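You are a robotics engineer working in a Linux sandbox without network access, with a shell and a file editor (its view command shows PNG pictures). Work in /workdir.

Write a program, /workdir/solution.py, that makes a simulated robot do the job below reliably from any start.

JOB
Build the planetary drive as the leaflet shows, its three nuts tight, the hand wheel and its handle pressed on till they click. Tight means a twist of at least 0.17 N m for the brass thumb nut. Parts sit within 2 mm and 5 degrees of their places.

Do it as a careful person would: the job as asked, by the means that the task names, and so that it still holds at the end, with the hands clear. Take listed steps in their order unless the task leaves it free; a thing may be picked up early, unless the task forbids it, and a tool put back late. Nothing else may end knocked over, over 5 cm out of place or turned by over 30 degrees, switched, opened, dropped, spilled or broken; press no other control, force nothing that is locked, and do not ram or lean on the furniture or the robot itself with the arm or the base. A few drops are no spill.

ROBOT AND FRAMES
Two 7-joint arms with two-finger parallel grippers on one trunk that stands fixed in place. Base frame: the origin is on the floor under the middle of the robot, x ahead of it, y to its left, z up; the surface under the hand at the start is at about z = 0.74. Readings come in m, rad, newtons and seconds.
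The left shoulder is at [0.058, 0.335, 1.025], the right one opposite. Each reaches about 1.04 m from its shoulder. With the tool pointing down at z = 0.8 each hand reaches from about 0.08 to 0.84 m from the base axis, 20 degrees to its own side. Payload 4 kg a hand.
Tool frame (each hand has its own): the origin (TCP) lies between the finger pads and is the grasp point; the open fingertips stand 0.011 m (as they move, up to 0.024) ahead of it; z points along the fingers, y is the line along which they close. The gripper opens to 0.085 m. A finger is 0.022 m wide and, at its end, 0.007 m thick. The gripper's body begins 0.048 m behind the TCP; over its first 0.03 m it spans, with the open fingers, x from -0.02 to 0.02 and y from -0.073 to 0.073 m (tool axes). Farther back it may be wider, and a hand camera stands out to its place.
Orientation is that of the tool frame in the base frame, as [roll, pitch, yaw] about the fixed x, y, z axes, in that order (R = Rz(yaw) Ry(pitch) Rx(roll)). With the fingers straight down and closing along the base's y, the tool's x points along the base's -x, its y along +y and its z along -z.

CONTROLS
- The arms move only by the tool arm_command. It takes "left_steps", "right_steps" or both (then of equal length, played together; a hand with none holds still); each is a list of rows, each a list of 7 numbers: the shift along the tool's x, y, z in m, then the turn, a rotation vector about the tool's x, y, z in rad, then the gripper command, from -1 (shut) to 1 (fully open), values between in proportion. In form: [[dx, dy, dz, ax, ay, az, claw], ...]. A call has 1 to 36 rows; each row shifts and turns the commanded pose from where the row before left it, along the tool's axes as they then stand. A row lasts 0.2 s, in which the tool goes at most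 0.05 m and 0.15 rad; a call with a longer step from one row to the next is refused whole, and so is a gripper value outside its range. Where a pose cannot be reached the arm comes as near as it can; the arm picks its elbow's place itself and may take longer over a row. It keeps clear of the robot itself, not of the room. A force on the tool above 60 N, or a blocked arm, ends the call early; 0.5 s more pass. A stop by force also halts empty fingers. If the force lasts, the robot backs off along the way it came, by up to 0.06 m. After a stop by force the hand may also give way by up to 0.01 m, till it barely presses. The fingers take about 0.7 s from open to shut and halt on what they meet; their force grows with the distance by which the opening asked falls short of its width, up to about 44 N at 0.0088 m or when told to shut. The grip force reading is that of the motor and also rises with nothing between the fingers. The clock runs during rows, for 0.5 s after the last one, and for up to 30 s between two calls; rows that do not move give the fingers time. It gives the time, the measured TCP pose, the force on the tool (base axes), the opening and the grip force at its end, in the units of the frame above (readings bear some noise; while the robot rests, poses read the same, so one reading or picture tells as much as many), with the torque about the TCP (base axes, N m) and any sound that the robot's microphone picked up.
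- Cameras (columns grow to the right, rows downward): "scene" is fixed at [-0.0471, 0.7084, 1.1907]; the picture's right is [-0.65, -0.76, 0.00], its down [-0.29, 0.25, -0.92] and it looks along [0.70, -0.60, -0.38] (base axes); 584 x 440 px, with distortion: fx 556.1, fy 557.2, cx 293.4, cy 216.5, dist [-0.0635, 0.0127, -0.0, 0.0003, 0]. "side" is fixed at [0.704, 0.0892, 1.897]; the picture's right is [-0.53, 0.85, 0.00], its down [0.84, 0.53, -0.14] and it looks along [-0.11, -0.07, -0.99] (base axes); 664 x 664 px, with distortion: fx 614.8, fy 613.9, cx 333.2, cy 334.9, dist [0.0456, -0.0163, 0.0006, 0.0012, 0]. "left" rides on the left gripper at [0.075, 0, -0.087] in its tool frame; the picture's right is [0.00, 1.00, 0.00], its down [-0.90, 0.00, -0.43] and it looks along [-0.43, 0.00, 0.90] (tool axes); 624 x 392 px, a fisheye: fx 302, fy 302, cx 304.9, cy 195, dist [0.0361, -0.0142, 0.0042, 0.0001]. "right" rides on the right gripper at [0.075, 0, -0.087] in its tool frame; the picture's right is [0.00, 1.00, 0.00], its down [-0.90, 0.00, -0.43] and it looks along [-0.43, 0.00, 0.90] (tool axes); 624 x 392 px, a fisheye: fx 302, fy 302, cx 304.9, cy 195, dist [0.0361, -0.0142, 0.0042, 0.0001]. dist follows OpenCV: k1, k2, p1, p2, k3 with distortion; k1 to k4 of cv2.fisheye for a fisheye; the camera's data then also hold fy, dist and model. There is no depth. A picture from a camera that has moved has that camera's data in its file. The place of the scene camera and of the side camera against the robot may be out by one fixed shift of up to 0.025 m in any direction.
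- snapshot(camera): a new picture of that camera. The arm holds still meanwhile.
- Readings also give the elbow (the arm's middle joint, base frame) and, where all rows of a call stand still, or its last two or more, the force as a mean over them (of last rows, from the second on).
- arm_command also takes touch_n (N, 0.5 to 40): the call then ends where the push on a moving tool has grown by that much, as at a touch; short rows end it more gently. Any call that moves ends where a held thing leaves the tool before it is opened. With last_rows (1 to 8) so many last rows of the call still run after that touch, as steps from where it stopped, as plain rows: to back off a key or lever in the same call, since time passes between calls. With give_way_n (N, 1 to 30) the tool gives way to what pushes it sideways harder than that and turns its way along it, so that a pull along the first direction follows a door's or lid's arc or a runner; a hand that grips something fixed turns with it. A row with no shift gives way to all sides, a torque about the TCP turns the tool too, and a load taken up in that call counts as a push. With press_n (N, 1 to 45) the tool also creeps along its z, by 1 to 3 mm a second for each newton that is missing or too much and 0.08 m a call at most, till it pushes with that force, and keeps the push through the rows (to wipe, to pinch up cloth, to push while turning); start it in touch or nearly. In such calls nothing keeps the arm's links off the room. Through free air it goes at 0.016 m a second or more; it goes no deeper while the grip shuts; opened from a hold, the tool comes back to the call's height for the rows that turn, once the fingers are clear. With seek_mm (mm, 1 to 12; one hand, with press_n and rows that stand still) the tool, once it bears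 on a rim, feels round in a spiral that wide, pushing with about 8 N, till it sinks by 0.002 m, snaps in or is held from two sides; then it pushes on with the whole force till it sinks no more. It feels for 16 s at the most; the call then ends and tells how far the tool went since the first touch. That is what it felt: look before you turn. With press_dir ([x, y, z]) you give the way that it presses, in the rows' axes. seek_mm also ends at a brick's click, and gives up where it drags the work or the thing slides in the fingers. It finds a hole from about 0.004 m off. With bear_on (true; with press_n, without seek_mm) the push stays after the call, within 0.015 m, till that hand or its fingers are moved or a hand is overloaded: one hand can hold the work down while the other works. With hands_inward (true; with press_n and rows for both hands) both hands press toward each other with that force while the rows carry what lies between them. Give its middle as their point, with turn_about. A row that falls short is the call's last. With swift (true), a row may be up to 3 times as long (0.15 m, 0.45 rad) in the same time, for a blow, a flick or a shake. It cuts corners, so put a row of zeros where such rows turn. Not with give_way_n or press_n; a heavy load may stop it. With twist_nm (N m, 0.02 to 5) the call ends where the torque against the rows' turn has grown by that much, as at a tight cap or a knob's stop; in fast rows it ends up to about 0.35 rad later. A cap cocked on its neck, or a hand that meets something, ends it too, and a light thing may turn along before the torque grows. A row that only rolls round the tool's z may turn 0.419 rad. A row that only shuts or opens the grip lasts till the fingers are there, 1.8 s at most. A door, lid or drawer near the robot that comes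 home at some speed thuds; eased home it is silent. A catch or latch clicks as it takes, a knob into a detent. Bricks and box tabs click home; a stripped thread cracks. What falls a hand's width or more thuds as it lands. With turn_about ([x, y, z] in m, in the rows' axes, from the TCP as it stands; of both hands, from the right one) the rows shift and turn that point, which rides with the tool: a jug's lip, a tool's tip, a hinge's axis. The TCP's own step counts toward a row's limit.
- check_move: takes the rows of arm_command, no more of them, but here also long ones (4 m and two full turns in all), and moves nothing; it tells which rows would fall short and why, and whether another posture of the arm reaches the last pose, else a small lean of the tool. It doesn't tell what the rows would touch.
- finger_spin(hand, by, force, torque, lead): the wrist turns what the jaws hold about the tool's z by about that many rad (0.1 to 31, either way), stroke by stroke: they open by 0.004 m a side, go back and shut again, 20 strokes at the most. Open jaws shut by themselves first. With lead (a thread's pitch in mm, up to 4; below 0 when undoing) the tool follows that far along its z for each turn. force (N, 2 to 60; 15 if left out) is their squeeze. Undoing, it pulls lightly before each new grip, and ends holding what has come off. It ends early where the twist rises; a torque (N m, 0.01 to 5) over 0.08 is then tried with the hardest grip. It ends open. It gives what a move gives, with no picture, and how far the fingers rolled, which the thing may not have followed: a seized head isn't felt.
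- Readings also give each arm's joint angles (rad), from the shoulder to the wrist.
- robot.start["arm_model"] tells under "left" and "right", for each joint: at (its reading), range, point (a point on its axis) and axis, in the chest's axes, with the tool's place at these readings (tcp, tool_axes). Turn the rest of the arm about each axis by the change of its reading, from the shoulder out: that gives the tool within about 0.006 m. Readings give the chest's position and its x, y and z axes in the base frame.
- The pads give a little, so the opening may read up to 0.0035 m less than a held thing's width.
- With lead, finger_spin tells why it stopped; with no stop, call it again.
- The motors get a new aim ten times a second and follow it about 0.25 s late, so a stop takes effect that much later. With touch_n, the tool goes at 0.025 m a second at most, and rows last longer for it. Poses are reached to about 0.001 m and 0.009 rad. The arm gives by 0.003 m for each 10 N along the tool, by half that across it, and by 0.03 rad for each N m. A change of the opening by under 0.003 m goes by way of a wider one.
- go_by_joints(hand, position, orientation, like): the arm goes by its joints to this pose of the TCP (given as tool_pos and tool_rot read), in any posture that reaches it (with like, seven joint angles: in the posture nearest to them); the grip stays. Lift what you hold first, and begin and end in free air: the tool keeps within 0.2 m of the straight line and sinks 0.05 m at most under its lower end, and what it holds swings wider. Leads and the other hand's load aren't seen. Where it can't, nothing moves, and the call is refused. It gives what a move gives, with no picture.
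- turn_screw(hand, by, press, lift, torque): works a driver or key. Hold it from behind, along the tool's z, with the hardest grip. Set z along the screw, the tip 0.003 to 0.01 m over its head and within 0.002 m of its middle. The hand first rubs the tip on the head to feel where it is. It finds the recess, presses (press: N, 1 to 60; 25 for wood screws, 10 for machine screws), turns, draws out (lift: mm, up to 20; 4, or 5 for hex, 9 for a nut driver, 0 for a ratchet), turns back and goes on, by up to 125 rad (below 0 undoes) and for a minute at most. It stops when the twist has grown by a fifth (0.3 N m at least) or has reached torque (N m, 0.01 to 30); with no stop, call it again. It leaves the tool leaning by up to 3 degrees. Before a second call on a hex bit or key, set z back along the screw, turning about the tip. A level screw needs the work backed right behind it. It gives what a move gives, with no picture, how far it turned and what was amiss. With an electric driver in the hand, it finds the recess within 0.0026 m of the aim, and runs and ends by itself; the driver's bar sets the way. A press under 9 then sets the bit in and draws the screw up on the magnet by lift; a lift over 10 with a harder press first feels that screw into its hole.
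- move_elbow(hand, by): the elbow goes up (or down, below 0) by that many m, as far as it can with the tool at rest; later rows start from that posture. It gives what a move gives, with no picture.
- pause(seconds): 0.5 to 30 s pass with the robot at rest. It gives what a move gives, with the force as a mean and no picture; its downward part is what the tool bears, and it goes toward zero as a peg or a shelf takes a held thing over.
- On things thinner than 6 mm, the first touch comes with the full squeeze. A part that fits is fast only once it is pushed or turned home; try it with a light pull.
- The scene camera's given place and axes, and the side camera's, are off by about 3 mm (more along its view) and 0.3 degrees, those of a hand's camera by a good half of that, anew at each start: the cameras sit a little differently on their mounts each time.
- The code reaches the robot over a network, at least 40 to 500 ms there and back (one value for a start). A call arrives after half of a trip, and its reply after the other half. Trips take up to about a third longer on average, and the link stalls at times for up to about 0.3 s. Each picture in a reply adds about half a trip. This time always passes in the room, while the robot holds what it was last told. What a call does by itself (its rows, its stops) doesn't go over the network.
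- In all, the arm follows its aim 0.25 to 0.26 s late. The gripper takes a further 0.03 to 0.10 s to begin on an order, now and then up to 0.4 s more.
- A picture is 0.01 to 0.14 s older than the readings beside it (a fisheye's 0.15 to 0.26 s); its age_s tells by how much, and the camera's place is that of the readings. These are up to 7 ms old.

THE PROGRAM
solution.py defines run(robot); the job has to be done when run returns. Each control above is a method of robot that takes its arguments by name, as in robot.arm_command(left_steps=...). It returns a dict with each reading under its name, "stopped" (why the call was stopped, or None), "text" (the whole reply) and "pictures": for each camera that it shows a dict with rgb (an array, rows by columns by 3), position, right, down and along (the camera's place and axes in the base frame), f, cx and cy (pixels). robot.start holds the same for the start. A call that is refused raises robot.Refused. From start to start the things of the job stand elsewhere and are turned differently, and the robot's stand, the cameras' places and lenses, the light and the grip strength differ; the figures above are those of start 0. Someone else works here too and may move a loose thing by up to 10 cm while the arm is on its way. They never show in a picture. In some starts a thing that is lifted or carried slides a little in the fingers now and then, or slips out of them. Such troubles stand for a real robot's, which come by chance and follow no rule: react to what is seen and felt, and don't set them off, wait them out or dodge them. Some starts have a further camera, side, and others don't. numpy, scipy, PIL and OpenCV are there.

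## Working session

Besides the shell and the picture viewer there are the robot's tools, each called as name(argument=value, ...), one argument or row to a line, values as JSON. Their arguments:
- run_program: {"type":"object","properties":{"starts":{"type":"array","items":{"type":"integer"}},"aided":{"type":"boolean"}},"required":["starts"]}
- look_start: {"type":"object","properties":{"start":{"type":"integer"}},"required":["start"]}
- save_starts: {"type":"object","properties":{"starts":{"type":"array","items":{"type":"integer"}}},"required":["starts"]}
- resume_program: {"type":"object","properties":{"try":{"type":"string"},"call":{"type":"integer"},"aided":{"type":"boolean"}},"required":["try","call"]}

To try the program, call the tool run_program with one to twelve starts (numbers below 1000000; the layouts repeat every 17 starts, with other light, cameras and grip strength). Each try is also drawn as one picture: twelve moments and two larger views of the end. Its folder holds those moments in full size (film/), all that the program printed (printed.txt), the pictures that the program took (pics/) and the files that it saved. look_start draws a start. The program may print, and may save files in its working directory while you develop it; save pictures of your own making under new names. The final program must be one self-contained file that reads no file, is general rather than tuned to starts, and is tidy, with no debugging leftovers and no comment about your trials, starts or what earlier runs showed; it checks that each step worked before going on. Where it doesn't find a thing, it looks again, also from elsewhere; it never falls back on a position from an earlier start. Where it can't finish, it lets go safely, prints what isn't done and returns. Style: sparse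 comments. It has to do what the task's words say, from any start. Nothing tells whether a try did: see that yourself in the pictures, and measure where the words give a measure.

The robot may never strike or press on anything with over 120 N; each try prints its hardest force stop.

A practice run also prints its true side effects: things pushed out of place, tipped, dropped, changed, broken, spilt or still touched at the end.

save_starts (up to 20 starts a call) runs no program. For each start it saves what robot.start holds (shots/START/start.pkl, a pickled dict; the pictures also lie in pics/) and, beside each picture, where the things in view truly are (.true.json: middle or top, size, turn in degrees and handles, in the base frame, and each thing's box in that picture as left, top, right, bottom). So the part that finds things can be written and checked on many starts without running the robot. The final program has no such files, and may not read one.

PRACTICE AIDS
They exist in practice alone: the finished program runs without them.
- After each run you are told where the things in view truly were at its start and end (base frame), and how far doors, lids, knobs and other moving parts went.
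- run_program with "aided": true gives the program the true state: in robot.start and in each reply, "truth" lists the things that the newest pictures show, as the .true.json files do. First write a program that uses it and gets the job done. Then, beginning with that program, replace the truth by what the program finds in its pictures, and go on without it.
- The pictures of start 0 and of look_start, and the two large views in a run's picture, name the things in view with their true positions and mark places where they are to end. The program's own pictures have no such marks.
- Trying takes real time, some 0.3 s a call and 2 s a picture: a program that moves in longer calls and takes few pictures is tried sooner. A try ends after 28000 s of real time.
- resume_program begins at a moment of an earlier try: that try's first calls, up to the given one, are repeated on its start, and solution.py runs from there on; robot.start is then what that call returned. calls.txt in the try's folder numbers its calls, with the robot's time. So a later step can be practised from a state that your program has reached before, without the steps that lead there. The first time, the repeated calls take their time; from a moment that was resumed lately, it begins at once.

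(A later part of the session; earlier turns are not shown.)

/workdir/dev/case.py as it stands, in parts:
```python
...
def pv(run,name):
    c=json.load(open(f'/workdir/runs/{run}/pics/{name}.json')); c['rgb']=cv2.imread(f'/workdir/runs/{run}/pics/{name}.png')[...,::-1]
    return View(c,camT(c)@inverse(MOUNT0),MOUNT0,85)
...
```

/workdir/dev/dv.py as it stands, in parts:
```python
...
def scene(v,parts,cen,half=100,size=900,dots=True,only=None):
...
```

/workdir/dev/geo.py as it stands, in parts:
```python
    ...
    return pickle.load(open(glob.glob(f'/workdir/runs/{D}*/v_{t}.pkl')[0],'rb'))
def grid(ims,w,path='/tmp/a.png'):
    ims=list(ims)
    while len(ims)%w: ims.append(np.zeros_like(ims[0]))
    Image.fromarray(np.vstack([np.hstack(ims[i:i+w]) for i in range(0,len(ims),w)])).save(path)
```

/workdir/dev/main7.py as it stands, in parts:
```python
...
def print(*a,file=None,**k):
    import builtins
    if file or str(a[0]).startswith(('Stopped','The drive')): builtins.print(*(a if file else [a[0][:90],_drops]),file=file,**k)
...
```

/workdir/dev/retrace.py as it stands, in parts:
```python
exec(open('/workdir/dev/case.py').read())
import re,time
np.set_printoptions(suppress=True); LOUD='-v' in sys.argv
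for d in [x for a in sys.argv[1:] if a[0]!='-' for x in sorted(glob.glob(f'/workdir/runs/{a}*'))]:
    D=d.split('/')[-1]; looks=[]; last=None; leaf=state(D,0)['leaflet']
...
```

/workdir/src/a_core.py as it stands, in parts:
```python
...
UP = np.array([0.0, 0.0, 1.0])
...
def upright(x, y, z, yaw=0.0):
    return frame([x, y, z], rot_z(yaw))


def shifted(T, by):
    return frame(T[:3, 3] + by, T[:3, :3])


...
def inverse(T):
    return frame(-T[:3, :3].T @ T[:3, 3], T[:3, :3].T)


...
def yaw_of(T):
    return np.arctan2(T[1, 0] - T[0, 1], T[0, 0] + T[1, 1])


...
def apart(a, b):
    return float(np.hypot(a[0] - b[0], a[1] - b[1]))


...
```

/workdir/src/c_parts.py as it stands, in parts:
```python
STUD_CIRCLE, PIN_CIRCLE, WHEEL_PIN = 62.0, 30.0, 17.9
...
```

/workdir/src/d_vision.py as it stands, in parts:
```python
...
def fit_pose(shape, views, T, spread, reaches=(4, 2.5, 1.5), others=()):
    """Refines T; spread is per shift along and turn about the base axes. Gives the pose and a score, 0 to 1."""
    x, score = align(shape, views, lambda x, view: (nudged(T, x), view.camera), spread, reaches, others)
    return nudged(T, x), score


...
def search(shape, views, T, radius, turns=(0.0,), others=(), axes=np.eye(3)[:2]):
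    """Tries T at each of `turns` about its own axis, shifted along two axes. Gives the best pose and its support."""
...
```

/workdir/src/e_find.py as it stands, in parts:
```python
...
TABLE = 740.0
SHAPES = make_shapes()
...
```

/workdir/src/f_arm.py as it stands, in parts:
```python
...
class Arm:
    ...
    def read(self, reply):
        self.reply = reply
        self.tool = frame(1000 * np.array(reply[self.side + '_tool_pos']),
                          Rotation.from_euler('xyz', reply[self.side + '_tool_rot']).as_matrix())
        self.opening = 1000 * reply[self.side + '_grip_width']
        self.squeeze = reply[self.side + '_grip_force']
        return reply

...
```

run_program(
  starts=[161,162,163,164,165,166,167,168,169,170,171,172],
)

```text
start 161: the program ran to its end; ended at 1070 s after 600 calls; force stops 0; side effects: none; picture: runs/044_start161/film.png
truly, at the start (base frame, m): ball bearing middle [0.584, -0.332, 0.744], turned 16.0 degrees; ball bearing middle [0.574, -0.069, 0.744], turned -28.0 degrees; pulley carrier middle [0.61, 0.496, 0.758], turned 173.0 degrees; sun carrier middle [0.795, 0.051, 0.761], turned 167.0 degrees; ring gear middle [0.586, 0.323, 0.752], turned 22.0 degrees; planet gear middle [0.764, -0.144, 0.749], turned 136.0 degrees; planet gear middle [0.46, -0.035, 0.749], turned -169.0 degrees; planet gear middle [0.915, -0.234, 0.749], turned 58.0 degrees; ring gear middle [0.771, 0.356, 0.752], turned 73.0 degrees; planet gear middle [0.425, -0.183, 0.749], turned 59.0 degrees; planet gear middle [0.848, 0.235, 0.749], turned -159.0 degrees; planet gear middle [0.771, -0.041, 0.749], turned 120.0 degrees; sun gear middle [0.659, -0.284, 0.765], turned 158.0 degrees; bearing bridge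 middle [0.84, 0.52, 0.746], turned -172.0 degrees; brass thumb nut middle [0.453, -0.118, 0.747], turned -3.0 degrees; brass thumb nut middle [0.564, 0.07, 0.747], turned 153.0 degrees
truly, at the end (base frame, m): ball bearing middle [0.665, 0.14, 0.827], turned 105.0 degrees; ball bearing middle [0.665, 0.14, 0.753], turned -44.0 degrees; pulley carrier middle [0.669, 0.147, 0.769], turned 148.0 degrees; sun carrier middle [0.669, 0.147, 0.791], turned 149.0 degrees; ring gear middle [0.66, 0.147, 0.783], turned 30.0 degrees; planet gear middle [0.68, 0.166, 0.804], turned 164.0 degrees; planet gear middle [0.681, 0.166, 0.779], turned 106.0 degrees; planet gear middle [0.68, 0.114, 0.804], turned 73.0 degrees; ring gear middle [0.661, 0.147, 0.808], turned 30.0 degrees; planet gear middle [0.635, 0.141, 0.779], turned 14.0 degrees; planet gear middle [0.679, 0.114, 0.779], turned -135.0 degrees; planet gear middle [0.635, 0.14, 0.804], turned 165.0 degrees; sun gear middle [0.665, 0.14, 0.82], turned -148.0 degrees; bearing bridge middle [0.658, 0.127, 0.827], turned 150.0 degrees; brass thumb nut middle [0.727, 0.14, 0.835], turned -20.0 degrees; brass thumb nut middle [0.634, 0.194, 0.835], turned 134.0 degrees
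The drive is built.

start 162: the program ran to its end; ended at 1016 s after 547 calls; force stops 0; side effects: none; picture: runs/044_start162/film.png
truly, at the start (base frame, m): ball bearing middle [0.769, -0.14, 0.744], turned -74.0 degrees; ball bearing middle [0.604, -0.252, 0.744], turned -77.0 degrees; pulley carrier middle [0.502, 0.489, 0.758], turned -51.0 degrees; sun carrier middle [0.638, -0.061, 0.761], turned -41.0 degrees; ring gear middle [0.419, 0.229, 0.752], turned 32.0 degrees; planet gear middle [0.478, 0.08, 0.749], turned -120.0 degrees; planet gear middle [0.673, -0.382, 0.749], turned -69.0 degrees; planet gear middle [0.573, -0.157, 0.749], turned -18.0 degrees; ring gear middle [0.691, 0.295, 0.752], turned 105.0 degrees; planet gear middle [0.751, -0.079, 0.749], turned 53.0 degrees; planet gear middle [0.76, -0.015, 0.749], turned 103.0 degrees; planet gear middle [0.721, -0.203, 0.749], turned -152.0 degrees; sun gear middle [0.516, -0.014, 0.765], turned -86.0 degrees; bearing bridge middle [0.755, 0.493, 0.746], turned -68.0 degrees; brass thumb nut middle [0.663, -0.167, 0.747], turned 4.0 degrees; brass thumb nut middle [0.422, 0.065, 0.747], turned -10.0 degrees
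truly, at the end (base frame, m): ball bearing middle [0.616, 0.091, 0.827], turned -74.0 degrees; ball bearing middle [0.615, 0.09, 0.753], turned -78.0 degrees; pulley carrier middle [0.608, 0.091, 0.769], turned -90.0 degrees; sun carrier middle [0.608, 0.091, 0.791], turned -89.0 degrees; ring gear middle [0.611, 0.098, 0.783], turned 30.0 degrees; planet gear middle [0.63, 0.117, 0.779], turned -137.0 degrees; planet gear middle [0.585, 0.09, 0.804], turned -104.0 degrees; planet gear middle [0.586, 0.09, 0.779], turned -46.0 degrees; ring gear middle [0.611, 0.083, 0.808], turned 150.0 degrees; planet gear middle [0.63, 0.117, 0.804], turned 76.0 degrees; planet gear middle [0.63, 0.065, 0.804], turned 165.0 degrees; planet gear middle [0.63, 0.065, 0.779], turned -47.0 degrees; sun gear middle [0.615, 0.091, 0.82], turned -121.0 degrees; bearing bridge middle [0.631, 0.09, 0.827], turned -90.0 degrees; brass thumb nut middle [0.584, 0.144, 0.835], turned 38.0 degrees; brass thumb nut middle [0.677, 0.09, 0.835], turned -29.0 degrees
The drive is built.

start 163: the program ran to its end; ended at 986 s after 537 calls; force stops 0; side effects: none; picture: runs/044_start163/film.png
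truly, at the start (base frame, m): ball bearing middle [0.522, -0.008, 0.744], turned 99.0 degrees; ball bearing middle [0.576, -0.297, 0.744], turned 95.0 degrees; pulley carrier middle [0.552, 0.234, 0.758], turned 75.0 degrees; sun carrier middle [0.654, -0.096, 0.761], turned 1.0 degrees; ring gear middle [0.463, 0.407, 0.752], turned -93.0 degrees; planet gear middle [0.467, -0.048, 0.749], turned -79.0 degrees; planet gear middle [0.763, -0.03, 0.749], turned 37.0 degrees; planet gear middle [0.971, -0.217, 0.749], turned -173.0 degrees; ring gear middle [0.73, 0.248, 0.752], turned 153.0 degrees; planet gear middle [0.458, 0.013, 0.749], turned -170.0 degrees; planet gear middle [0.465, 0.146, 0.749], turned 20.0 degrees; planet gear middle [0.534, -0.133, 0.749], turned 62.0 degrees; sun gear middle [0.606, -0.222, 0.765], turned 38.0 degrees; bearing bridge middle [0.722, 0.466, 0.746], turned -3.0 degrees; brass thumb nut middle [0.737, -0.343, 0.747], turned -1.0 degrees; brass thumb nut middle [0.663, -0.181, 0.747], turned 144.0 degrees
truly, at the end (base frame, m): ball bearing middle [0.615, 0.09, 0.827], turned 104.0 degrees; ball bearing middle [0.615, 0.09, 0.753], turned 95.0 degrees; pulley carrier middle [0.618, 0.084, 0.769], turned 28.0 degrees; sun carrier middle [0.619, 0.084, 0.791], turned 29.0 degrees; ring gear middle [0.624, 0.09, 0.808], turned -90.0 degrees; planet gear middle [0.585, 0.091, 0.779], turned -133.0 degrees; planet gear middle [0.585, 0.091, 0.804], turned -44.0 degrees; planet gear middle [0.63, 0.064, 0.804], turned -163.0 degrees; ring gear middle [0.611, 0.083, 0.783], turned 150.0 degrees; planet gear middle [0.63, 0.116, 0.804], turned -103.0 degrees; planet gear middle [0.629, 0.064, 0.779], turned -14.0 degrees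; planet gear middle [0.63, 0.116, 0.779], turned 47.0 degrees; sun gear middle [0.615, 0.09, 0.82], turned 57.0 degrees; bearing bridge middle [0.607, 0.104, 0.827], turned 30.0 degrees; brass thumb nut middle [0.584, 0.037, 0.835], turned 26.0 degrees; brass thumb nut middle [0.677, 0.09, 0.835], turned 122.0 degrees
The drive is built.

start 164: the program ran to its end; ended at 928 s after 519 calls; force stops 0; side effects: none; picture: runs/044_start164/film.png
truly, at the start (base frame, m): ball bearing middle [0.616, -0.226, 0.744], turned 104.0 degrees; ball bearing middle [0.567, 0.016, 0.744], turned -140.0 degrees; pulley carrier middle [0.422, 0.418, 0.758], turned 163.0 degrees; sun carrier middle [0.77, -0.294, 0.761], turned -103.0 degrees; ring gear middle [0.397, 0.12, 0.752], turned 20.0 degrees; planet gear middle [0.545, -0.162, 0.749], turned 176.0 degrees; planet gear middle [0.605, -0.372, 0.749], turned -54.0 degrees; planet gear middle [0.53, -0.256, 0.749], turned 164.0 degrees; ring gear middle [0.678, 0.29, 0.752], turned 161.0 degrees; planet gear middle [0.74, 0.078, 0.749], turned 60.0 degrees; planet gear middle [0.457, -0.22, 0.749], turned -76.0 degrees; planet gear middle [0.425, -0.016, 0.749], turned -86.0 degrees; sun gear middle [0.723, -0.169, 0.765], turned -115.0 degrees; bearing bridge middle [0.582, 0.489, 0.746], turned 175.0 degrees; brass thumb nut middle [0.521, -0.035, 0.747], turned 175.0 degrees; brass thumb nut middle [0.787, -0.207, 0.747], turned 45.0 degrees
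truly, at the end (base frame, m): ball bearing middle [0.615, 0.09, 0.753], turned 105.0 degrees; ball bearing middle [0.616, 0.09, 0.827], turned -133.0 degrees; pulley carrier middle [0.619, 0.097, 0.769], turned 149.0 degrees; sun carrier middle [0.608, 0.09, 0.791], turned -91.0 degrees; ring gear middle [0.611, 0.097, 0.783], turned 30.0 degrees; planet gear middle [0.586, 0.091, 0.779], turned 136.0 degrees; planet gear middle [0.63, 0.064, 0.804], turned -41.0 degrees; planet gear middle [0.586, 0.091, 0.804], turned 111.0 degrees; ring gear middle [0.611, 0.083, 0.808], turned 150.0 degrees; planet gear middle [0.631, 0.116, 0.804], turned 81.0 degrees; planet gear middle [0.631, 0.064, 0.779], turned -135.0 degrees; planet gear middle [0.631, 0.116, 0.779], turned -166.0 degrees; sun gear middle [0.615, 0.09, 0.82], turned -128.0 degrees; bearing bridge middle [0.608, 0.077, 0.827], turned 150.0 degrees; brass thumb nut middle [0.677, 0.09, 0.835], turned 158.0 degrees; brass thumb nut middle [0.584, 0.037, 0.835], turned 24.0 degrees
The drive is built.

start 165: the program ran to its end; ended at 1120 s after 661 calls; force stops 0; side effects: none; picture: runs/044_start165/film.png
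truly, at the start (base frame, m): ball bearing middle [0.794, -0.361, 0.744], turned -141.0 degrees; ball bearing middle [0.615, -0.208, 0.744], turned 67.0 degrees; pulley carrier middle [0.387, 0.431, 0.758], turned 154.0 degrees; sun carrier middle [0.623, -0.074, 0.761], turned 93.0 degrees; ring gear middle [0.535, 0.225, 0.752], turned 86.0 degrees; planet gear middle [0.781, -0.113, 0.749], turned 128.0 degrees; planet gear middle [0.391, -0.117, 0.749], turned 3.0 degrees; planet gear middle [0.463, 0.02, 0.749], turned -157.0 degrees; ring gear middle [0.724, 0.232, 0.752], turned 55.0 degrees; planet gear middle [0.756, 0.062, 0.749], turned -24.0 degrees; planet gear middle [0.463, 0.105, 0.749], turned -93.0 degrees; planet gear middle [0.77, -0.26, 0.749], turned -176.0 degrees; sun gear middle [0.538, -0.131, 0.765], turned -142.0 degrees; bearing bridge middle [0.617, 0.431, 0.746], turned -2.0 degrees; brass thumb nut middle [0.559, -0.22, 0.747], turned -19.0 degrees; brass thumb nut middle [0.529, -0.023, 0.747], turned -122.0 degrees
truly, at the end (base frame, m): ball bearing middle [0.616, 0.041, 0.827], turned -146.0 degrees; ball bearing middle [0.615, 0.04, 0.753], turned 51.0 degrees; pulley carrier middle [0.619, 0.047, 0.769], turned 150.0 degrees; sun carrier middle [0.62, 0.047, 0.791], turned 150.0 degrees; ring gear middle [0.612, 0.047, 0.808], turned 30.0 degrees; planet gear middle [0.586, 0.04, 0.804], turned 165.0 degrees; planet gear middle [0.631, 0.066, 0.779], turned -13.0 degrees; planet gear middle [0.63, 0.014, 0.779], turned -165.0 degrees; ring gear middle [0.611, 0.047, 0.783], turned 30.0 degrees; planet gear middle [0.631, 0.015, 0.804], turned 12.0 degrees; planet gear middle [0.586, 0.04, 0.779], turned -102.0 degrees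; planet gear middle [0.631, 0.067, 0.804], turned -167.0 degrees; sun gear middle [0.616, 0.041, 0.82], turned -117.0 degrees; bearing bridge middle [0.607, 0.054, 0.827], turned 30.0 degrees; brass thumb nut middle [0.677, 0.04, 0.835], turned 21.0 degrees; brass thumb nut middle [0.584, 0.094, 0.835], turned -146.0 degrees
ring: the ring is not where it was
planet: the planet does not mesh
The drive is built.

start 166: the program ran to its end; ended at 1017 s after 526 calls; force stops 0; side effects: none; picture: runs/044_start166/film.png
truly, at the start (base frame, m): ball bearing middle [0.495, -0.151, 0.744], turned -14.0 degrees; ball bearing middle [0.628, -0.134, 0.744], turned -114.0 degrees; pulley carrier middle [0.541, 0.385, 0.758], turned 97.0 degrees; sun carrier middle [0.731, -0.205, 0.761], turned 117.0 degrees; ring gear middle [0.549, 0.245, 0.752], turned -34.0 degrees; planet gear middle [0.496, -0.024, 0.749], turned -80.0 degrees; planet gear middle [0.71, -0.105, 0.749], turned -99.0 degrees; planet gear middle [0.719, -0.461, 0.749], turned -7.0 degrees; ring gear middle [0.723, 0.192, 0.752], turned -96.0 degrees; planet gear middle [0.679, 0.081, 0.749], turned -55.0 degrees; planet gear middle [0.611, -0.246, 0.749], turned -85.0 degrees; planet gear middle [0.578, -0.454, 0.749], turned -16.0 degrees; sun gear middle [0.72, -0.292, 0.765], turned -6.0 degrees; bearing bridge middle [0.851, 0.398, 0.746], turned 75.0 degrees; brass thumb nut middle [0.591, -0.181, 0.747], turned 85.0 degrees; brass thumb nut middle [0.722, -0.042, 0.747], turned -33.0 degrees
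truly, at the end (base frame, m): ball bearing middle [0.615, -0.01, 0.753], turned -12.0 degrees; ball bearing middle [0.616, -0.009, 0.827], turned -113.0 degrees; pulley carrier middle [0.619, -0.016, 0.769], turned 30.0 degrees; sun carrier middle [0.619, -0.003, 0.791], turned 149.0 degrees; ring gear middle [0.624, -0.009, 0.808], turned -90.0 degrees; planet gear middle [0.63, 0.016, 0.779], turned -104.0 degrees; planet gear middle [0.63, -0.036, 0.804], turned -43.0 degrees; planet gear middle [0.63, -0.035, 0.779], turned 15.0 degrees; ring gear middle [0.624, -0.009, 0.783], turned -90.0 degrees; planet gear middle [0.585, -0.01, 0.779], turned -73.0 degrees; planet gear middle [0.631, 0.016, 0.804], turned -102.0 degrees; planet gear middle [0.585, -0.009, 0.804], turned -43.0 degrees; sun gear middle [0.615, -0.009, 0.82], turned -4.0 degrees; bearing bridge middle [0.608, 0.004, 0.827], turned 30.0 degrees; brass thumb nut middle [0.677, -0.01, 0.835], turned 68.0 degrees; brass thumb nut middle [0.584, 0.044, 0.835], turned -50.0 degrees
sun carrier: the sun carrier is not where it was
The drive is built.

start 167: the program ran to its end; ended at 1262 s after 723 calls; force stops 0; side effects: none; picture: runs/044_start167/film.png
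truly, at the start (base frame, m): ball bearing middle [0.458, -0.113, 0.744], turned -45.0 degrees; ball bearing middle [0.671, -0.114, 0.744], turned -48.0 degrees; pulley carrier middle [0.543, 0.412, 0.758], turned 90.0 degrees; sun carrier middle [0.49, 0.059, 0.761], turned -21.0 degrees; ring gear middle [0.56, 0.199, 0.752], turned -8.0 degrees; planet gear middle [0.758, -0.251, 0.749], turned 132.0 degrees; planet gear middle [0.399, -0.156, 0.749], turned -157.0 degrees; planet gear middle [0.601, -0.366, 0.749], turned -132.0 degrees; ring gear middle [0.759, 0.199, 0.752], turned 19.0 degrees; planet gear middle [0.743, -0.184, 0.749], turned -17.0 degrees; planet gear middle [0.805, -0.005, 0.749], turned 65.0 degrees; planet gear middle [0.957, -0.285, 0.749], turned -134.0 degrees; sun gear middle [0.659, -0.445, 0.765], turned 10.0 degrees; bearing bridge middle [0.808, 0.375, 0.746], turned 0.0 degrees; brass thumb nut middle [0.847, -0.231, 0.747], turned -166.0 degrees; brass thumb nut middle [0.742, 0.065, 0.747], turned 12.0 degrees
truly, at the end (base frame, m): ball bearing middle [0.665, -0.01, 0.753], turned -47.0 degrees; ball bearing middle [0.665, -0.01, 0.827], turned -50.0 degrees; pulley carrier middle [0.67, -0.016, 0.769], turned 31.0 degrees; sun carrier middle [0.67, -0.016, 0.791], turned 30.0 degrees; ring gear middle [0.661, -0.003, 0.808], turned 30.0 degrees; planet gear middle [0.681, 0.016, 0.804], turned 137.0 degrees; planet gear middle [0.681, 0.017, 0.779], turned 164.0 degrees; planet gear middle [0.636, -0.01, 0.779], turned -137.0 degrees; ring gear middle [0.661, -0.003, 0.783], turned 30.0 degrees; planet gear middle [0.681, -0.036, 0.779], turned 73.0 degrees; planet gear middle [0.636, -0.01, 0.804], turned 48.0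 degrees; planet gear middle [0.681, -0.036, 0.804], turned -133.0 degrees; sun gear middle [0.665, -0.01, 0.82], turned -36.0 degrees; bearing bridge middle [0.657, 0.004, 0.827], turned 30.0 degrees; brass thumb nut middle [0.634, -0.063, 0.835], turned 168.0 degrees; brass thumb nut middle [0.634, 0.044, 0.835], turned -8.0 degrees
planet: the planet is not where it was
The drive is built.

start 168: the program ran to its end; ended at 1086 s after 542 calls; force stops 0; side effects: none; picture: runs/044_start168/film.png
truly, at the start (base frame, m): ball bearing middle [0.359, -0.061, 0.744], turned -145.0 degrees; ball bearing middle [0.692, -0.405, 0.744], turned 11.0 degrees; pulley carrier middle [0.567, 0.334, 0.758], turned 125.0 degrees; sun carrier middle [0.664, -0.111, 0.761], turned -170.0 degrees; ring gear middle [0.578, 0.175, 0.752], turned -90.0 degrees; planet gear middle [0.453, 0.147, 0.749], turned -164.0 degrees; planet gear middle [0.529, -0.28, 0.749], turned 70.0 degrees; planet gear middle [0.429, -0.049, 0.749], turned 176.0 degrees; ring gear middle [0.73, 0.192, 0.752], turned -80.0 degrees; planet gear middle [0.97, -0.207, 0.749], turned -113.0 degrees; planet gear middle [0.523, -0.148, 0.749], turned -105.0 degrees; planet gear middle [0.754, -0.048, 0.749], turned -69.0 degrees; sun gear middle [0.705, -0.227, 0.765], turned -77.0 degrees; bearing bridge middle [0.755, 0.374, 0.746], turned -61.0 degrees; brass thumb nut middle [0.74, 0.046, 0.747], turned -36.0 degrees; brass thumb nut middle [0.751, -0.373, 0.747], turned 144.0 degrees
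truly, at the end (base frame, m): ball bearing middle [0.615, -0.01, 0.827], turned -144.0 degrees; pulley carrier middle [0.619, -0.003, 0.769], turned 150.0 degrees; sun carrier middle [0.619, -0.003, 0.791], turned 150.0 degrees; ring gear middle [0.624, -0.009, 0.808], turned -90.0 degrees; planet gear middle [0.63, -0.035, 0.779], turned 165.0 degrees; planet gear middle [0.63, 0.017, 0.804], turned 73.0 degrees; planet gear middle [0.63, 0.017, 0.779], turned 135.0 degrees; ring gear middle [0.624, -0.01, 0.783], turned -90.0 degrees; planet gear middle [0.63, -0.035, 0.804], turned -134.0 degrees; planet gear middle [0.586, -0.009, 0.779], turned -105.0 degrees; planet gear middle [0.585, -0.01, 0.804], turned -136.0 degrees; sun gear middle [0.615, -0.009, 0.82], turned -89.0 degrees; bearing bridge middle [0.63, -0.009, 0.827], turned -90.0 degrees; brass thumb nut middle [0.677, -0.01, 0.835], turned -39.0 degrees; brass thumb nut middle [0.584, 0.044, 0.835], turned 117.0 degrees; brass thumb nut middle [0.584, -0.063, 0.835], turned 143.0 degrees
The drive is built.

start 169: the program ran to its end; ended at 1200 s after 544 calls; force stops 0; side effects: none; picture: runs/044_start169/film.png
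truly, at the start (base frame, m): ball bearing middle [0.507, -0.092, 0.744], turned -141.0 degrees; ball bearing middle [0.723, -0.243, 0.744], turned -65.0 degrees; pulley carrier middle [0.559, 0.502, 0.758], turned 113.0 degrees; sun carrier middle [0.682, -0.064, 0.761], turned 10.0 degrees; ring gear middle [0.492, 0.292, 0.752], turned -34.0 degrees; planet gear middle [0.499, 0.109, 0.749], turned 72.0 degrees; planet gear middle [0.779, -0.036, 0.749], turned -55.0 degrees; planet gear middle [0.605, -0.026, 0.749], turned 96.0 degrees; ring gear middle [0.702, 0.267, 0.752], turned 124.0 degrees; planet gear middle [0.415, -0.196, 0.749], turned 139.0 degrees; planet gear middle [0.569, -0.098, 0.749], turned -38.0 degrees; planet gear middle [0.398, -0.114, 0.749], turned -136.0 degrees; sun gear middle [0.819, -0.261, 0.765], turned 63.0 degrees; bearing bridge middle [0.869, 0.415, 0.746], turned -93.0 degrees; brass thumb nut middle [0.732, 0.145, 0.747], turned -112.0 degrees; brass thumb nut middle [0.587, -0.32, 0.747], turned -122.0 degrees
truly, at the end (base frame, m): ball bearing middle [0.615, 0.09, 0.753], turned -140.0 degrees; ball bearing middle [0.615, 0.09, 0.827], turned -64.0 degrees; pulley carrier middle [0.619, 0.084, 0.769], turned 31.0 degrees; sun carrier middle [0.618, 0.084, 0.791], turned 31.0 degrees; ring gear middle [0.611, 0.098, 0.808], turned 30.0 degrees; planet gear middle [0.585, 0.09, 0.779], turned 44.0 degrees; planet gear middle [0.63, 0.064, 0.804], turned -43.0 degrees; planet gear middle [0.585, 0.09, 0.804], turned 76.0 degrees; ring gear middle [0.61, 0.083, 0.783], turned 150.0 degrees; planet gear middle [0.63, 0.064, 0.779], turned 134.0 degrees; planet gear middle [0.629, 0.116, 0.779], turned -46.0 degrees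; planet gear middle [0.629, 0.117, 0.804], turned -104.0 degrees; sun gear middle [0.614, 0.09, 0.82], turned 58.0 degrees; bearing bridge middle [0.63, 0.09, 0.827], turned -90.0 degrees; brass thumb nut middle [0.677, 0.09, 0.835], turned -132.0 degrees; brass thumb nut middle [0.584, 0.144, 0.835], turned -82.0 degrees
The drive is built.

start 170: the program ran to its end; ended at 1137 s after 683 calls; force stops 0; side effects: none; picture: runs/044_start170/film.png
truly, at the start (base frame, m): ball bearing middle [0.509, -0.032, 0.744], turned 148.0 degrees; ball bearing middle [0.714, -0.407, 0.744], turned -123.0 degrees; pulley carrier middle [0.524, 0.461, 0.758], turned 170.0 degrees; sun carrier middle [0.763, -0.18, 0.761], turned 162.0 degrees; ring gear middle [0.53, 0.215, 0.752], turned -14.0 degrees; planet gear middle [0.553, -0.172, 0.749], turned 59.0 degrees; planet gear middle [0.497, 0.077, 0.749], turned 150.0 degrees; planet gear middle [0.507, -0.287, 0.749], turned 26.0 degrees; ring gear middle [0.726, 0.253, 0.752], turned -69.0 degrees; planet gear middle [0.559, 0.098, 0.749], turned -92.0 degrees; planet gear middle [0.794, 0.051, 0.749], turned 85.0 degrees; planet gear middle [0.568, -0.364, 0.749], turned -60.0 degrees; sun gear middle [0.636, -0.25, 0.765], turned -54.0 degrees; bearing bridge middle [0.66, 0.44, 0.746], turned 94.0 degrees; brass thumb nut middle [0.93, -0.317, 0.747], turned 84.0 degrees; brass thumb nut middle [0.84, -0.241, 0.747], turned -47.0 degrees
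truly, at the end (base frame, m): ball bearing middle [0.665, 0.04, 0.827], turned 149.0 degrees; ball bearing middle [0.665, 0.04, 0.753], turned -123.0 degrees; pulley carrier middle [0.668, 0.047, 0.769], turned 151.0 degrees; sun carrier middle [0.668, 0.047, 0.791], turned 151.0 degrees; ring gear middle [0.673, 0.04, 0.808], turned -90.0 degrees; planet gear middle [0.679, 0.067, 0.779], turned 43.0 degrees; planet gear middle [0.635, 0.04, 0.779], turned 133.0 degrees; planet gear middle [0.635, 0.041, 0.804], turned 45.0 degrees; ring gear middle [0.673, 0.04, 0.783], turned -90.0 degrees; planet gear middle [0.68, 0.015, 0.779], turned -106.0 degrees; planet gear middle [0.68, 0.015, 0.804], turned -164.0 degrees; planet gear middle [0.68, 0.067, 0.804], turned -15.0 degrees; sun gear middle [0.665, 0.041, 0.82], turned -121.0 degrees; bearing bridge middle [0.657, 0.027, 0.827], turned 150.0 degrees; brass thumb nut middle [0.634, -0.013, 0.835], turned 80.0 degrees; brass thumb nut middle [0.634, 0.094, 0.835], turned -37.0 degrees
The drive is built.

start 171: the program ran to its end; ended at 1154 s after 555 calls; force stops 0; side effects: none; picture: runs/044_start171/film.png
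truly, at the start (base frame, m): ball bearing middle [0.734, -0.114, 0.744], turned -53.0 degrees; ball bearing middle [0.31, -0.272, 0.744], turned -156.0 degrees; pulley carrier middle [0.513, 0.395, 0.758], turned 99.0 degrees; sun carrier middle [0.714, 0.002, 0.761], turned -137.0 degrees; ring gear middle [0.516, 0.198, 0.752], turned 117.0 degrees; planet gear middle [0.8, -0.314, 0.749], turned -35.0 degrees; planet gear middle [0.797, -0.072, 0.749], turned 168.0 degrees; planet gear middle [0.569, -0.217, 0.749], turned -111.0 degrees; ring gear middle [0.729, 0.186, 0.752], turned -102.0 degrees; planet gear middle [0.48, -0.018, 0.749], turned 116.0 degrees; planet gear middle [0.503, -0.163, 0.749], turned 71.0 degrees; planet gear middle [0.706, -0.393, 0.749], turned 117.0 degrees; sun gear middle [0.679, -0.144, 0.765], turned 158.0 degrees; bearing bridge middle [0.816, 0.367, 0.746], turned -72.0 degrees; brass thumb nut middle [0.375, -0.273, 0.747], turned 55.0 degrees; brass thumb nut middle [0.918, -0.31, 0.747], turned 64.0 degrees
truly, at the end (base frame, m): ball bearing middle [0.615, -0.01, 0.827], turned -61.0 degrees; ball bearing middle [0.615, -0.01, 0.753], turned -156.0 degrees; pulley carrier middle [0.619, -0.017, 0.769], turned 30.0 degrees; sun carrier middle [0.607, -0.01, 0.791], turned -92.0 degrees; ring gear middle [0.611, -0.018, 0.808], turned 150.0 degrees; planet gear middle [0.585, -0.009, 0.804], turned 48.0 degrees; planet gear middle [0.629, -0.036, 0.804], turned 169.0 degrees; planet gear middle [0.63, -0.036, 0.779], turned -164.0 degrees; ring gear middle [0.624, -0.01, 0.783], turned -90.0 degrees; planet gear middle [0.585, -0.01, 0.779], turned 75.0 degrees; planet gear middle [0.63, 0.015, 0.779], turned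 45.0 degrees; planet gear middle [0.631, 0.015, 0.804], turned 168.0 degrees; sun gear middle [0.615, -0.01, 0.82], turned 174.0 degrees; bearing bridge middle [0.63, -0.011, 0.827], turned -90.0 degrees; brass thumb nut middle [0.584, 0.044, 0.835], turned 67.0 degrees; brass thumb nut middle [0.584, -0.063, 0.835], turned 42.0 degrees
The drive is built.

start 172: the program ran to its end; ended at 1083 s after 633 calls; force stops 0; side effects: none; picture: runs/044_start172/film.png
truly, at the start (base frame, m): ball bearing middle [0.589, -0.197, 0.744], turned 8.0 degrees; ball bearing middle [0.733, -0.199, 0.744], turned -12.0 degrees; pulley carrier middle [0.625, 0.461, 0.758], turned 67.0 degrees; sun carrier middle [0.528, 0.057, 0.761], turned -144.0 degrees; ring gear middle [0.501, 0.264, 0.752], turned 156.0 degrees; planet gear middle [0.645, -0.142, 0.749], turned -173.0 degrees; planet gear middle [0.538, -0.025, 0.749], turned 86.0 degrees; planet gear middle [0.807, -0.026, 0.749], turned 60.0 degrees; ring gear middle [0.735, 0.263, 0.752], turned 74.0 degrees; planet gear middle [0.762, 0.088, 0.749], turned 151.0 degrees; planet gear middle [0.822, 0.085, 0.749], turned -78.0 degrees; planet gear middle [0.633, -0.061, 0.749], turned -55.0 degrees; sun gear middle [0.745, -0.124, 0.765], turned 4.0 degrees; bearing bridge middle [0.768, 0.426, 0.746], turned -93.0 degrees; brass thumb nut middle [0.929, -0.266, 0.747], turned -153.0 degrees; brass thumb nut middle [0.496, -0.097, 0.747], turned 145.0 degrees
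truly, at the end (base frame, m): ball bearing middle [0.665, 0.04, 0.753], turned 8.0 degrees; ball bearing middle [0.666, 0.04, 0.827], turned -6.0 degrees; pulley carrier middle [0.669, 0.034, 0.769], turned 30.0 degrees; sun carrier middle [0.658, 0.041, 0.791], turned -92.0 degrees; ring gear middle [0.661, 0.033, 0.783], turned 150.0 degrees; planet gear middle [0.681, 0.066, 0.804], turned -162.0 degrees; planet gear middle [0.68, 0.066, 0.779], turned 74.0 degrees; planet gear middle [0.679, 0.014, 0.804], turned 18.0 degrees; ring gear middle [0.661, 0.048, 0.808], turned 30.0 degrees; planet gear middle [0.68, 0.015, 0.779], turned 165.0 degrees; planet gear middle [0.635, 0.042, 0.804], turned -101.0 degrees; planet gear middle [0.635, 0.04, 0.779], turned -74.0 degrees; sun gear middle [0.665, 0.04, 0.82], turned -7.0 degrees; bearing bridge middle [0.681, 0.04, 0.827], turned -90.0 degrees; brass thumb nut middle [0.634, -0.014, 0.835], turned -168.0 degrees; brass thumb nut middle [0.727, 0.04, 0.835], turned 133.0 degrees
The drive is built.
```

```bash
cd /workdir; cat dev/wheelend.py; ls runs/044_start161/pics | tail -6; tail -12 runs/044_start161/calls.txt; ls runs/044_start161
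```

```text
exec(open('/workdir/dev/dv.py').read())
import re
np.set_printoptions(suppress=True,linewidth=200)
def log(*a): pass
for pat in sys.argv[1:]:
  for d in sorted(glob.glob(f'/workdir/runs/{pat}*')):
    D=d.split('/')[-1]
    try: st=state(D,18); L=open(d+'/log.txt').read()
    except Exception: continue
    if 'built handle' not in L: continue
    n=len(glob.glob(d+'/w_*.pkl')); v=wv(D,n); W=st['built'][-1][1]; B=st['base']
    H=W@upright(WHEEL_PIN,0,12)
    T=search(SHAPES['wheel'],[v],W,1.5,np.arange(-9,10)*0.018,[(SHAPES['handle'],H)])[0]
    T,s=fit_pose(SHAPES['wheel'],[v],T,(1,1,0.3,0,0,0.1),others=[(SHAPES['handle'],H)])
    H2,s2=fit_pose(SHAPES['handle'],[v],search(SHAPES['handle'],[v],H,3)[0],(1,1,0.1,0,0,0))
    r=H2[:3,3]-T[:3,3]
    tail=L[L.index('===== 18'):]
    over=re.findall(r'over seat.*?\[(.*?)\] rot',tail)[-1].split()[:2]; low=re.findall(r'lowered \[(.*?)\]',tail)[-1].split()[:2]; off=re.findall(r'off by (\S+)',tail)
    print(D,'before %.1f'%(np.degrees(yaw_of(inverse(B)@W))+90),'after %.1f (%.2f)'%(np.degrees(yaw_of(inverse(B)@T))+90,s),'by handle %.1f r %.1f (%.2f)'%(np.degrees(np.arctan2(r[1],r[0])-yaw_of(B))+90,np.hypot(*r[:2]),s2),'centre',np.round((T-B)[:2,3],1),'over',over,'low',low,off)
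640_left.json
640_left.png
648_left.json
648_left.png
655_left.json
655_left.png
589 1053.7 s arm_command
590 1056.6 s arm_command
591 1056.7 s snapshot
592 1057.6 s arm_command
593 1058.4 s arm_command
594 1060.5 s arm_command
595 1061.7 s arm_command
596 1062.7 s arm_command
597 1064.7 s arm_command
598 1064.8 s snapshot
599 1068.6 s arm_command
600 1069.8 s arm_command
calls.txt
film
film.png
pics
printed.txt
solution.py
```

```bash
cd /workdir; cat > dev/endcheck.py <<'E'
# end state of clean runs from the last hand picture: endcheck.py RUN
exec(open('/workdir/dev/case.py').read())
LOUD=False; ims=[]
for d in [x for a in sys.argv[1:] for x in sorted(glob.glob(f'/workdir/runs/{a}*'))]:
    D=d.split('/')[-1]
    last=sorted(glob.glob(d+'/pics/*.json'),key=lambda p:int(p.split('/')[-1].split('_')[0]))
    V=[pv(D,p.split('/')[-1][:-5]) for p in last[-1:]]
    calls=[l.split()[0] for l in open(d+'/calls.txt') if 'snapshot' in l]
    v=V[0]; tip=v.tool[:3,3]
    B=min((upright(x,y,TABLE) for x in (615,665) for y in (-10,40,90,140)),key=lambda T:apart(T[:3,3]+[0,-18,0],tip))
    B,sb=fit_pose(SHAPES['bridge'],V,search(SHAPES['bridge'],V,shifted(B,80.4*UP),4)[0],(3,3,0,0,0,0.02),others=[(SHAPES['wheel'],shifted(B,96.3*UP))]); B=shifted(B,-80.4*UP)
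    W=B@upright(0,0,96.3,-np.pi/2); H=W@upright(WHEEL_PIN,0,12)
    T=search(SHAPES['disc'],V,W,1.5,np.arange(-9,10)*0.018,[(SHAPES['handle'],H)])[0]
    T,s=fit_pose(SHAPES['disc'],V,T,(1,1,2,0,0,0.1),others=[(SHAPES['handle'],H)])
    H2,s2=fit_pose(SHAPES['handle'],V,search(SHAPES['handle'],V,H,3)[0],(1,1,2,0,0,0))
    print(D,'wheel',np.round(T[:3,3]-W[:3,3],1),'yaw %.1f (%.2f)'%(np.degrees(yaw_of(inverse(W)@T)),s),'handle',np.round(H2[:3,3]-H[:3,3],1),'(%.2f)'%s2)
    im=scene(v,[],B[:3,3]+95*UP,135,330,False); cv2.putText(im,D[-3:],(4,16),0,0.55,(255,255,0),1); ims.append(im)
ims+=[ims[0]*0]*(-len(ims)%4)
Image.fromarray(np.vstack([np.hstack(ims[i:i+4]) for i in range(0,len(ims),4)])).save('/tmp/a.png')
E
python dev/endcheck.py 044
```

```text
044_start161 wheel [-1.1  0.5 -2.2] yaw -0.2 (0.47) handle [-0.8  0.5 -1.4] (0.47)
044_start162 wheel [-0.2  0.6 -1.3] yaw 1.1 (0.55) handle [ 0.5  0.4 -0.5] (0.46)
044_start163 wheel [ 0.7 -1.2  0.9] yaw -0.8 (0.52) handle [ 0.2 -1.3  1.7] (0.60)
044_start164 wheel [ 0.  -0.4 -1.4] yaw 0.2 (0.49) handle [-0.1 -0.8 -0.3] (0.60)
044_start165 wheel [0.8 0.1 1.7] yaw -0.3 (0.51) handle [ 0.7 -0.2  1.8] (0.44)
044_start166 wheel [-0.2 -0.1 -0.6] yaw -0.7 (0.46) handle [-0.8 -0.1 -0.2] (0.66)
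044_start167 wheel [ 0.6 -1.4  0.8] yaw -1.7 (0.50) handle [-0.4 -1.6  1.8] (0.61)
044_start168 wheel [ 0.5  0.3 -1.3] yaw -0.8 (0.59) handle [ 0.5 -0.1  0.1] (0.62)
044_start169 wheel [-1.2 -0.5 -1.3] yaw 0.4 (0.41) handle [-1.  -0.1 -1.5] (0.54)
044_start170 wheel [ 0.5  0.8 -1.5] yaw -0.9 (0.51) handle [0.3 0.3 0.1] (0.62)
044_start171 wheel [-0.2  0.2 -1.4] yaw 0.5 (0.53) handle [ 0.2  0.2 -0.4] (0.60)
044_start172 wheel [-0.6  0.5 -1.1] yaw 0.0 (0.47) handle [-0.4  0.2  0.2] (0.50)
```

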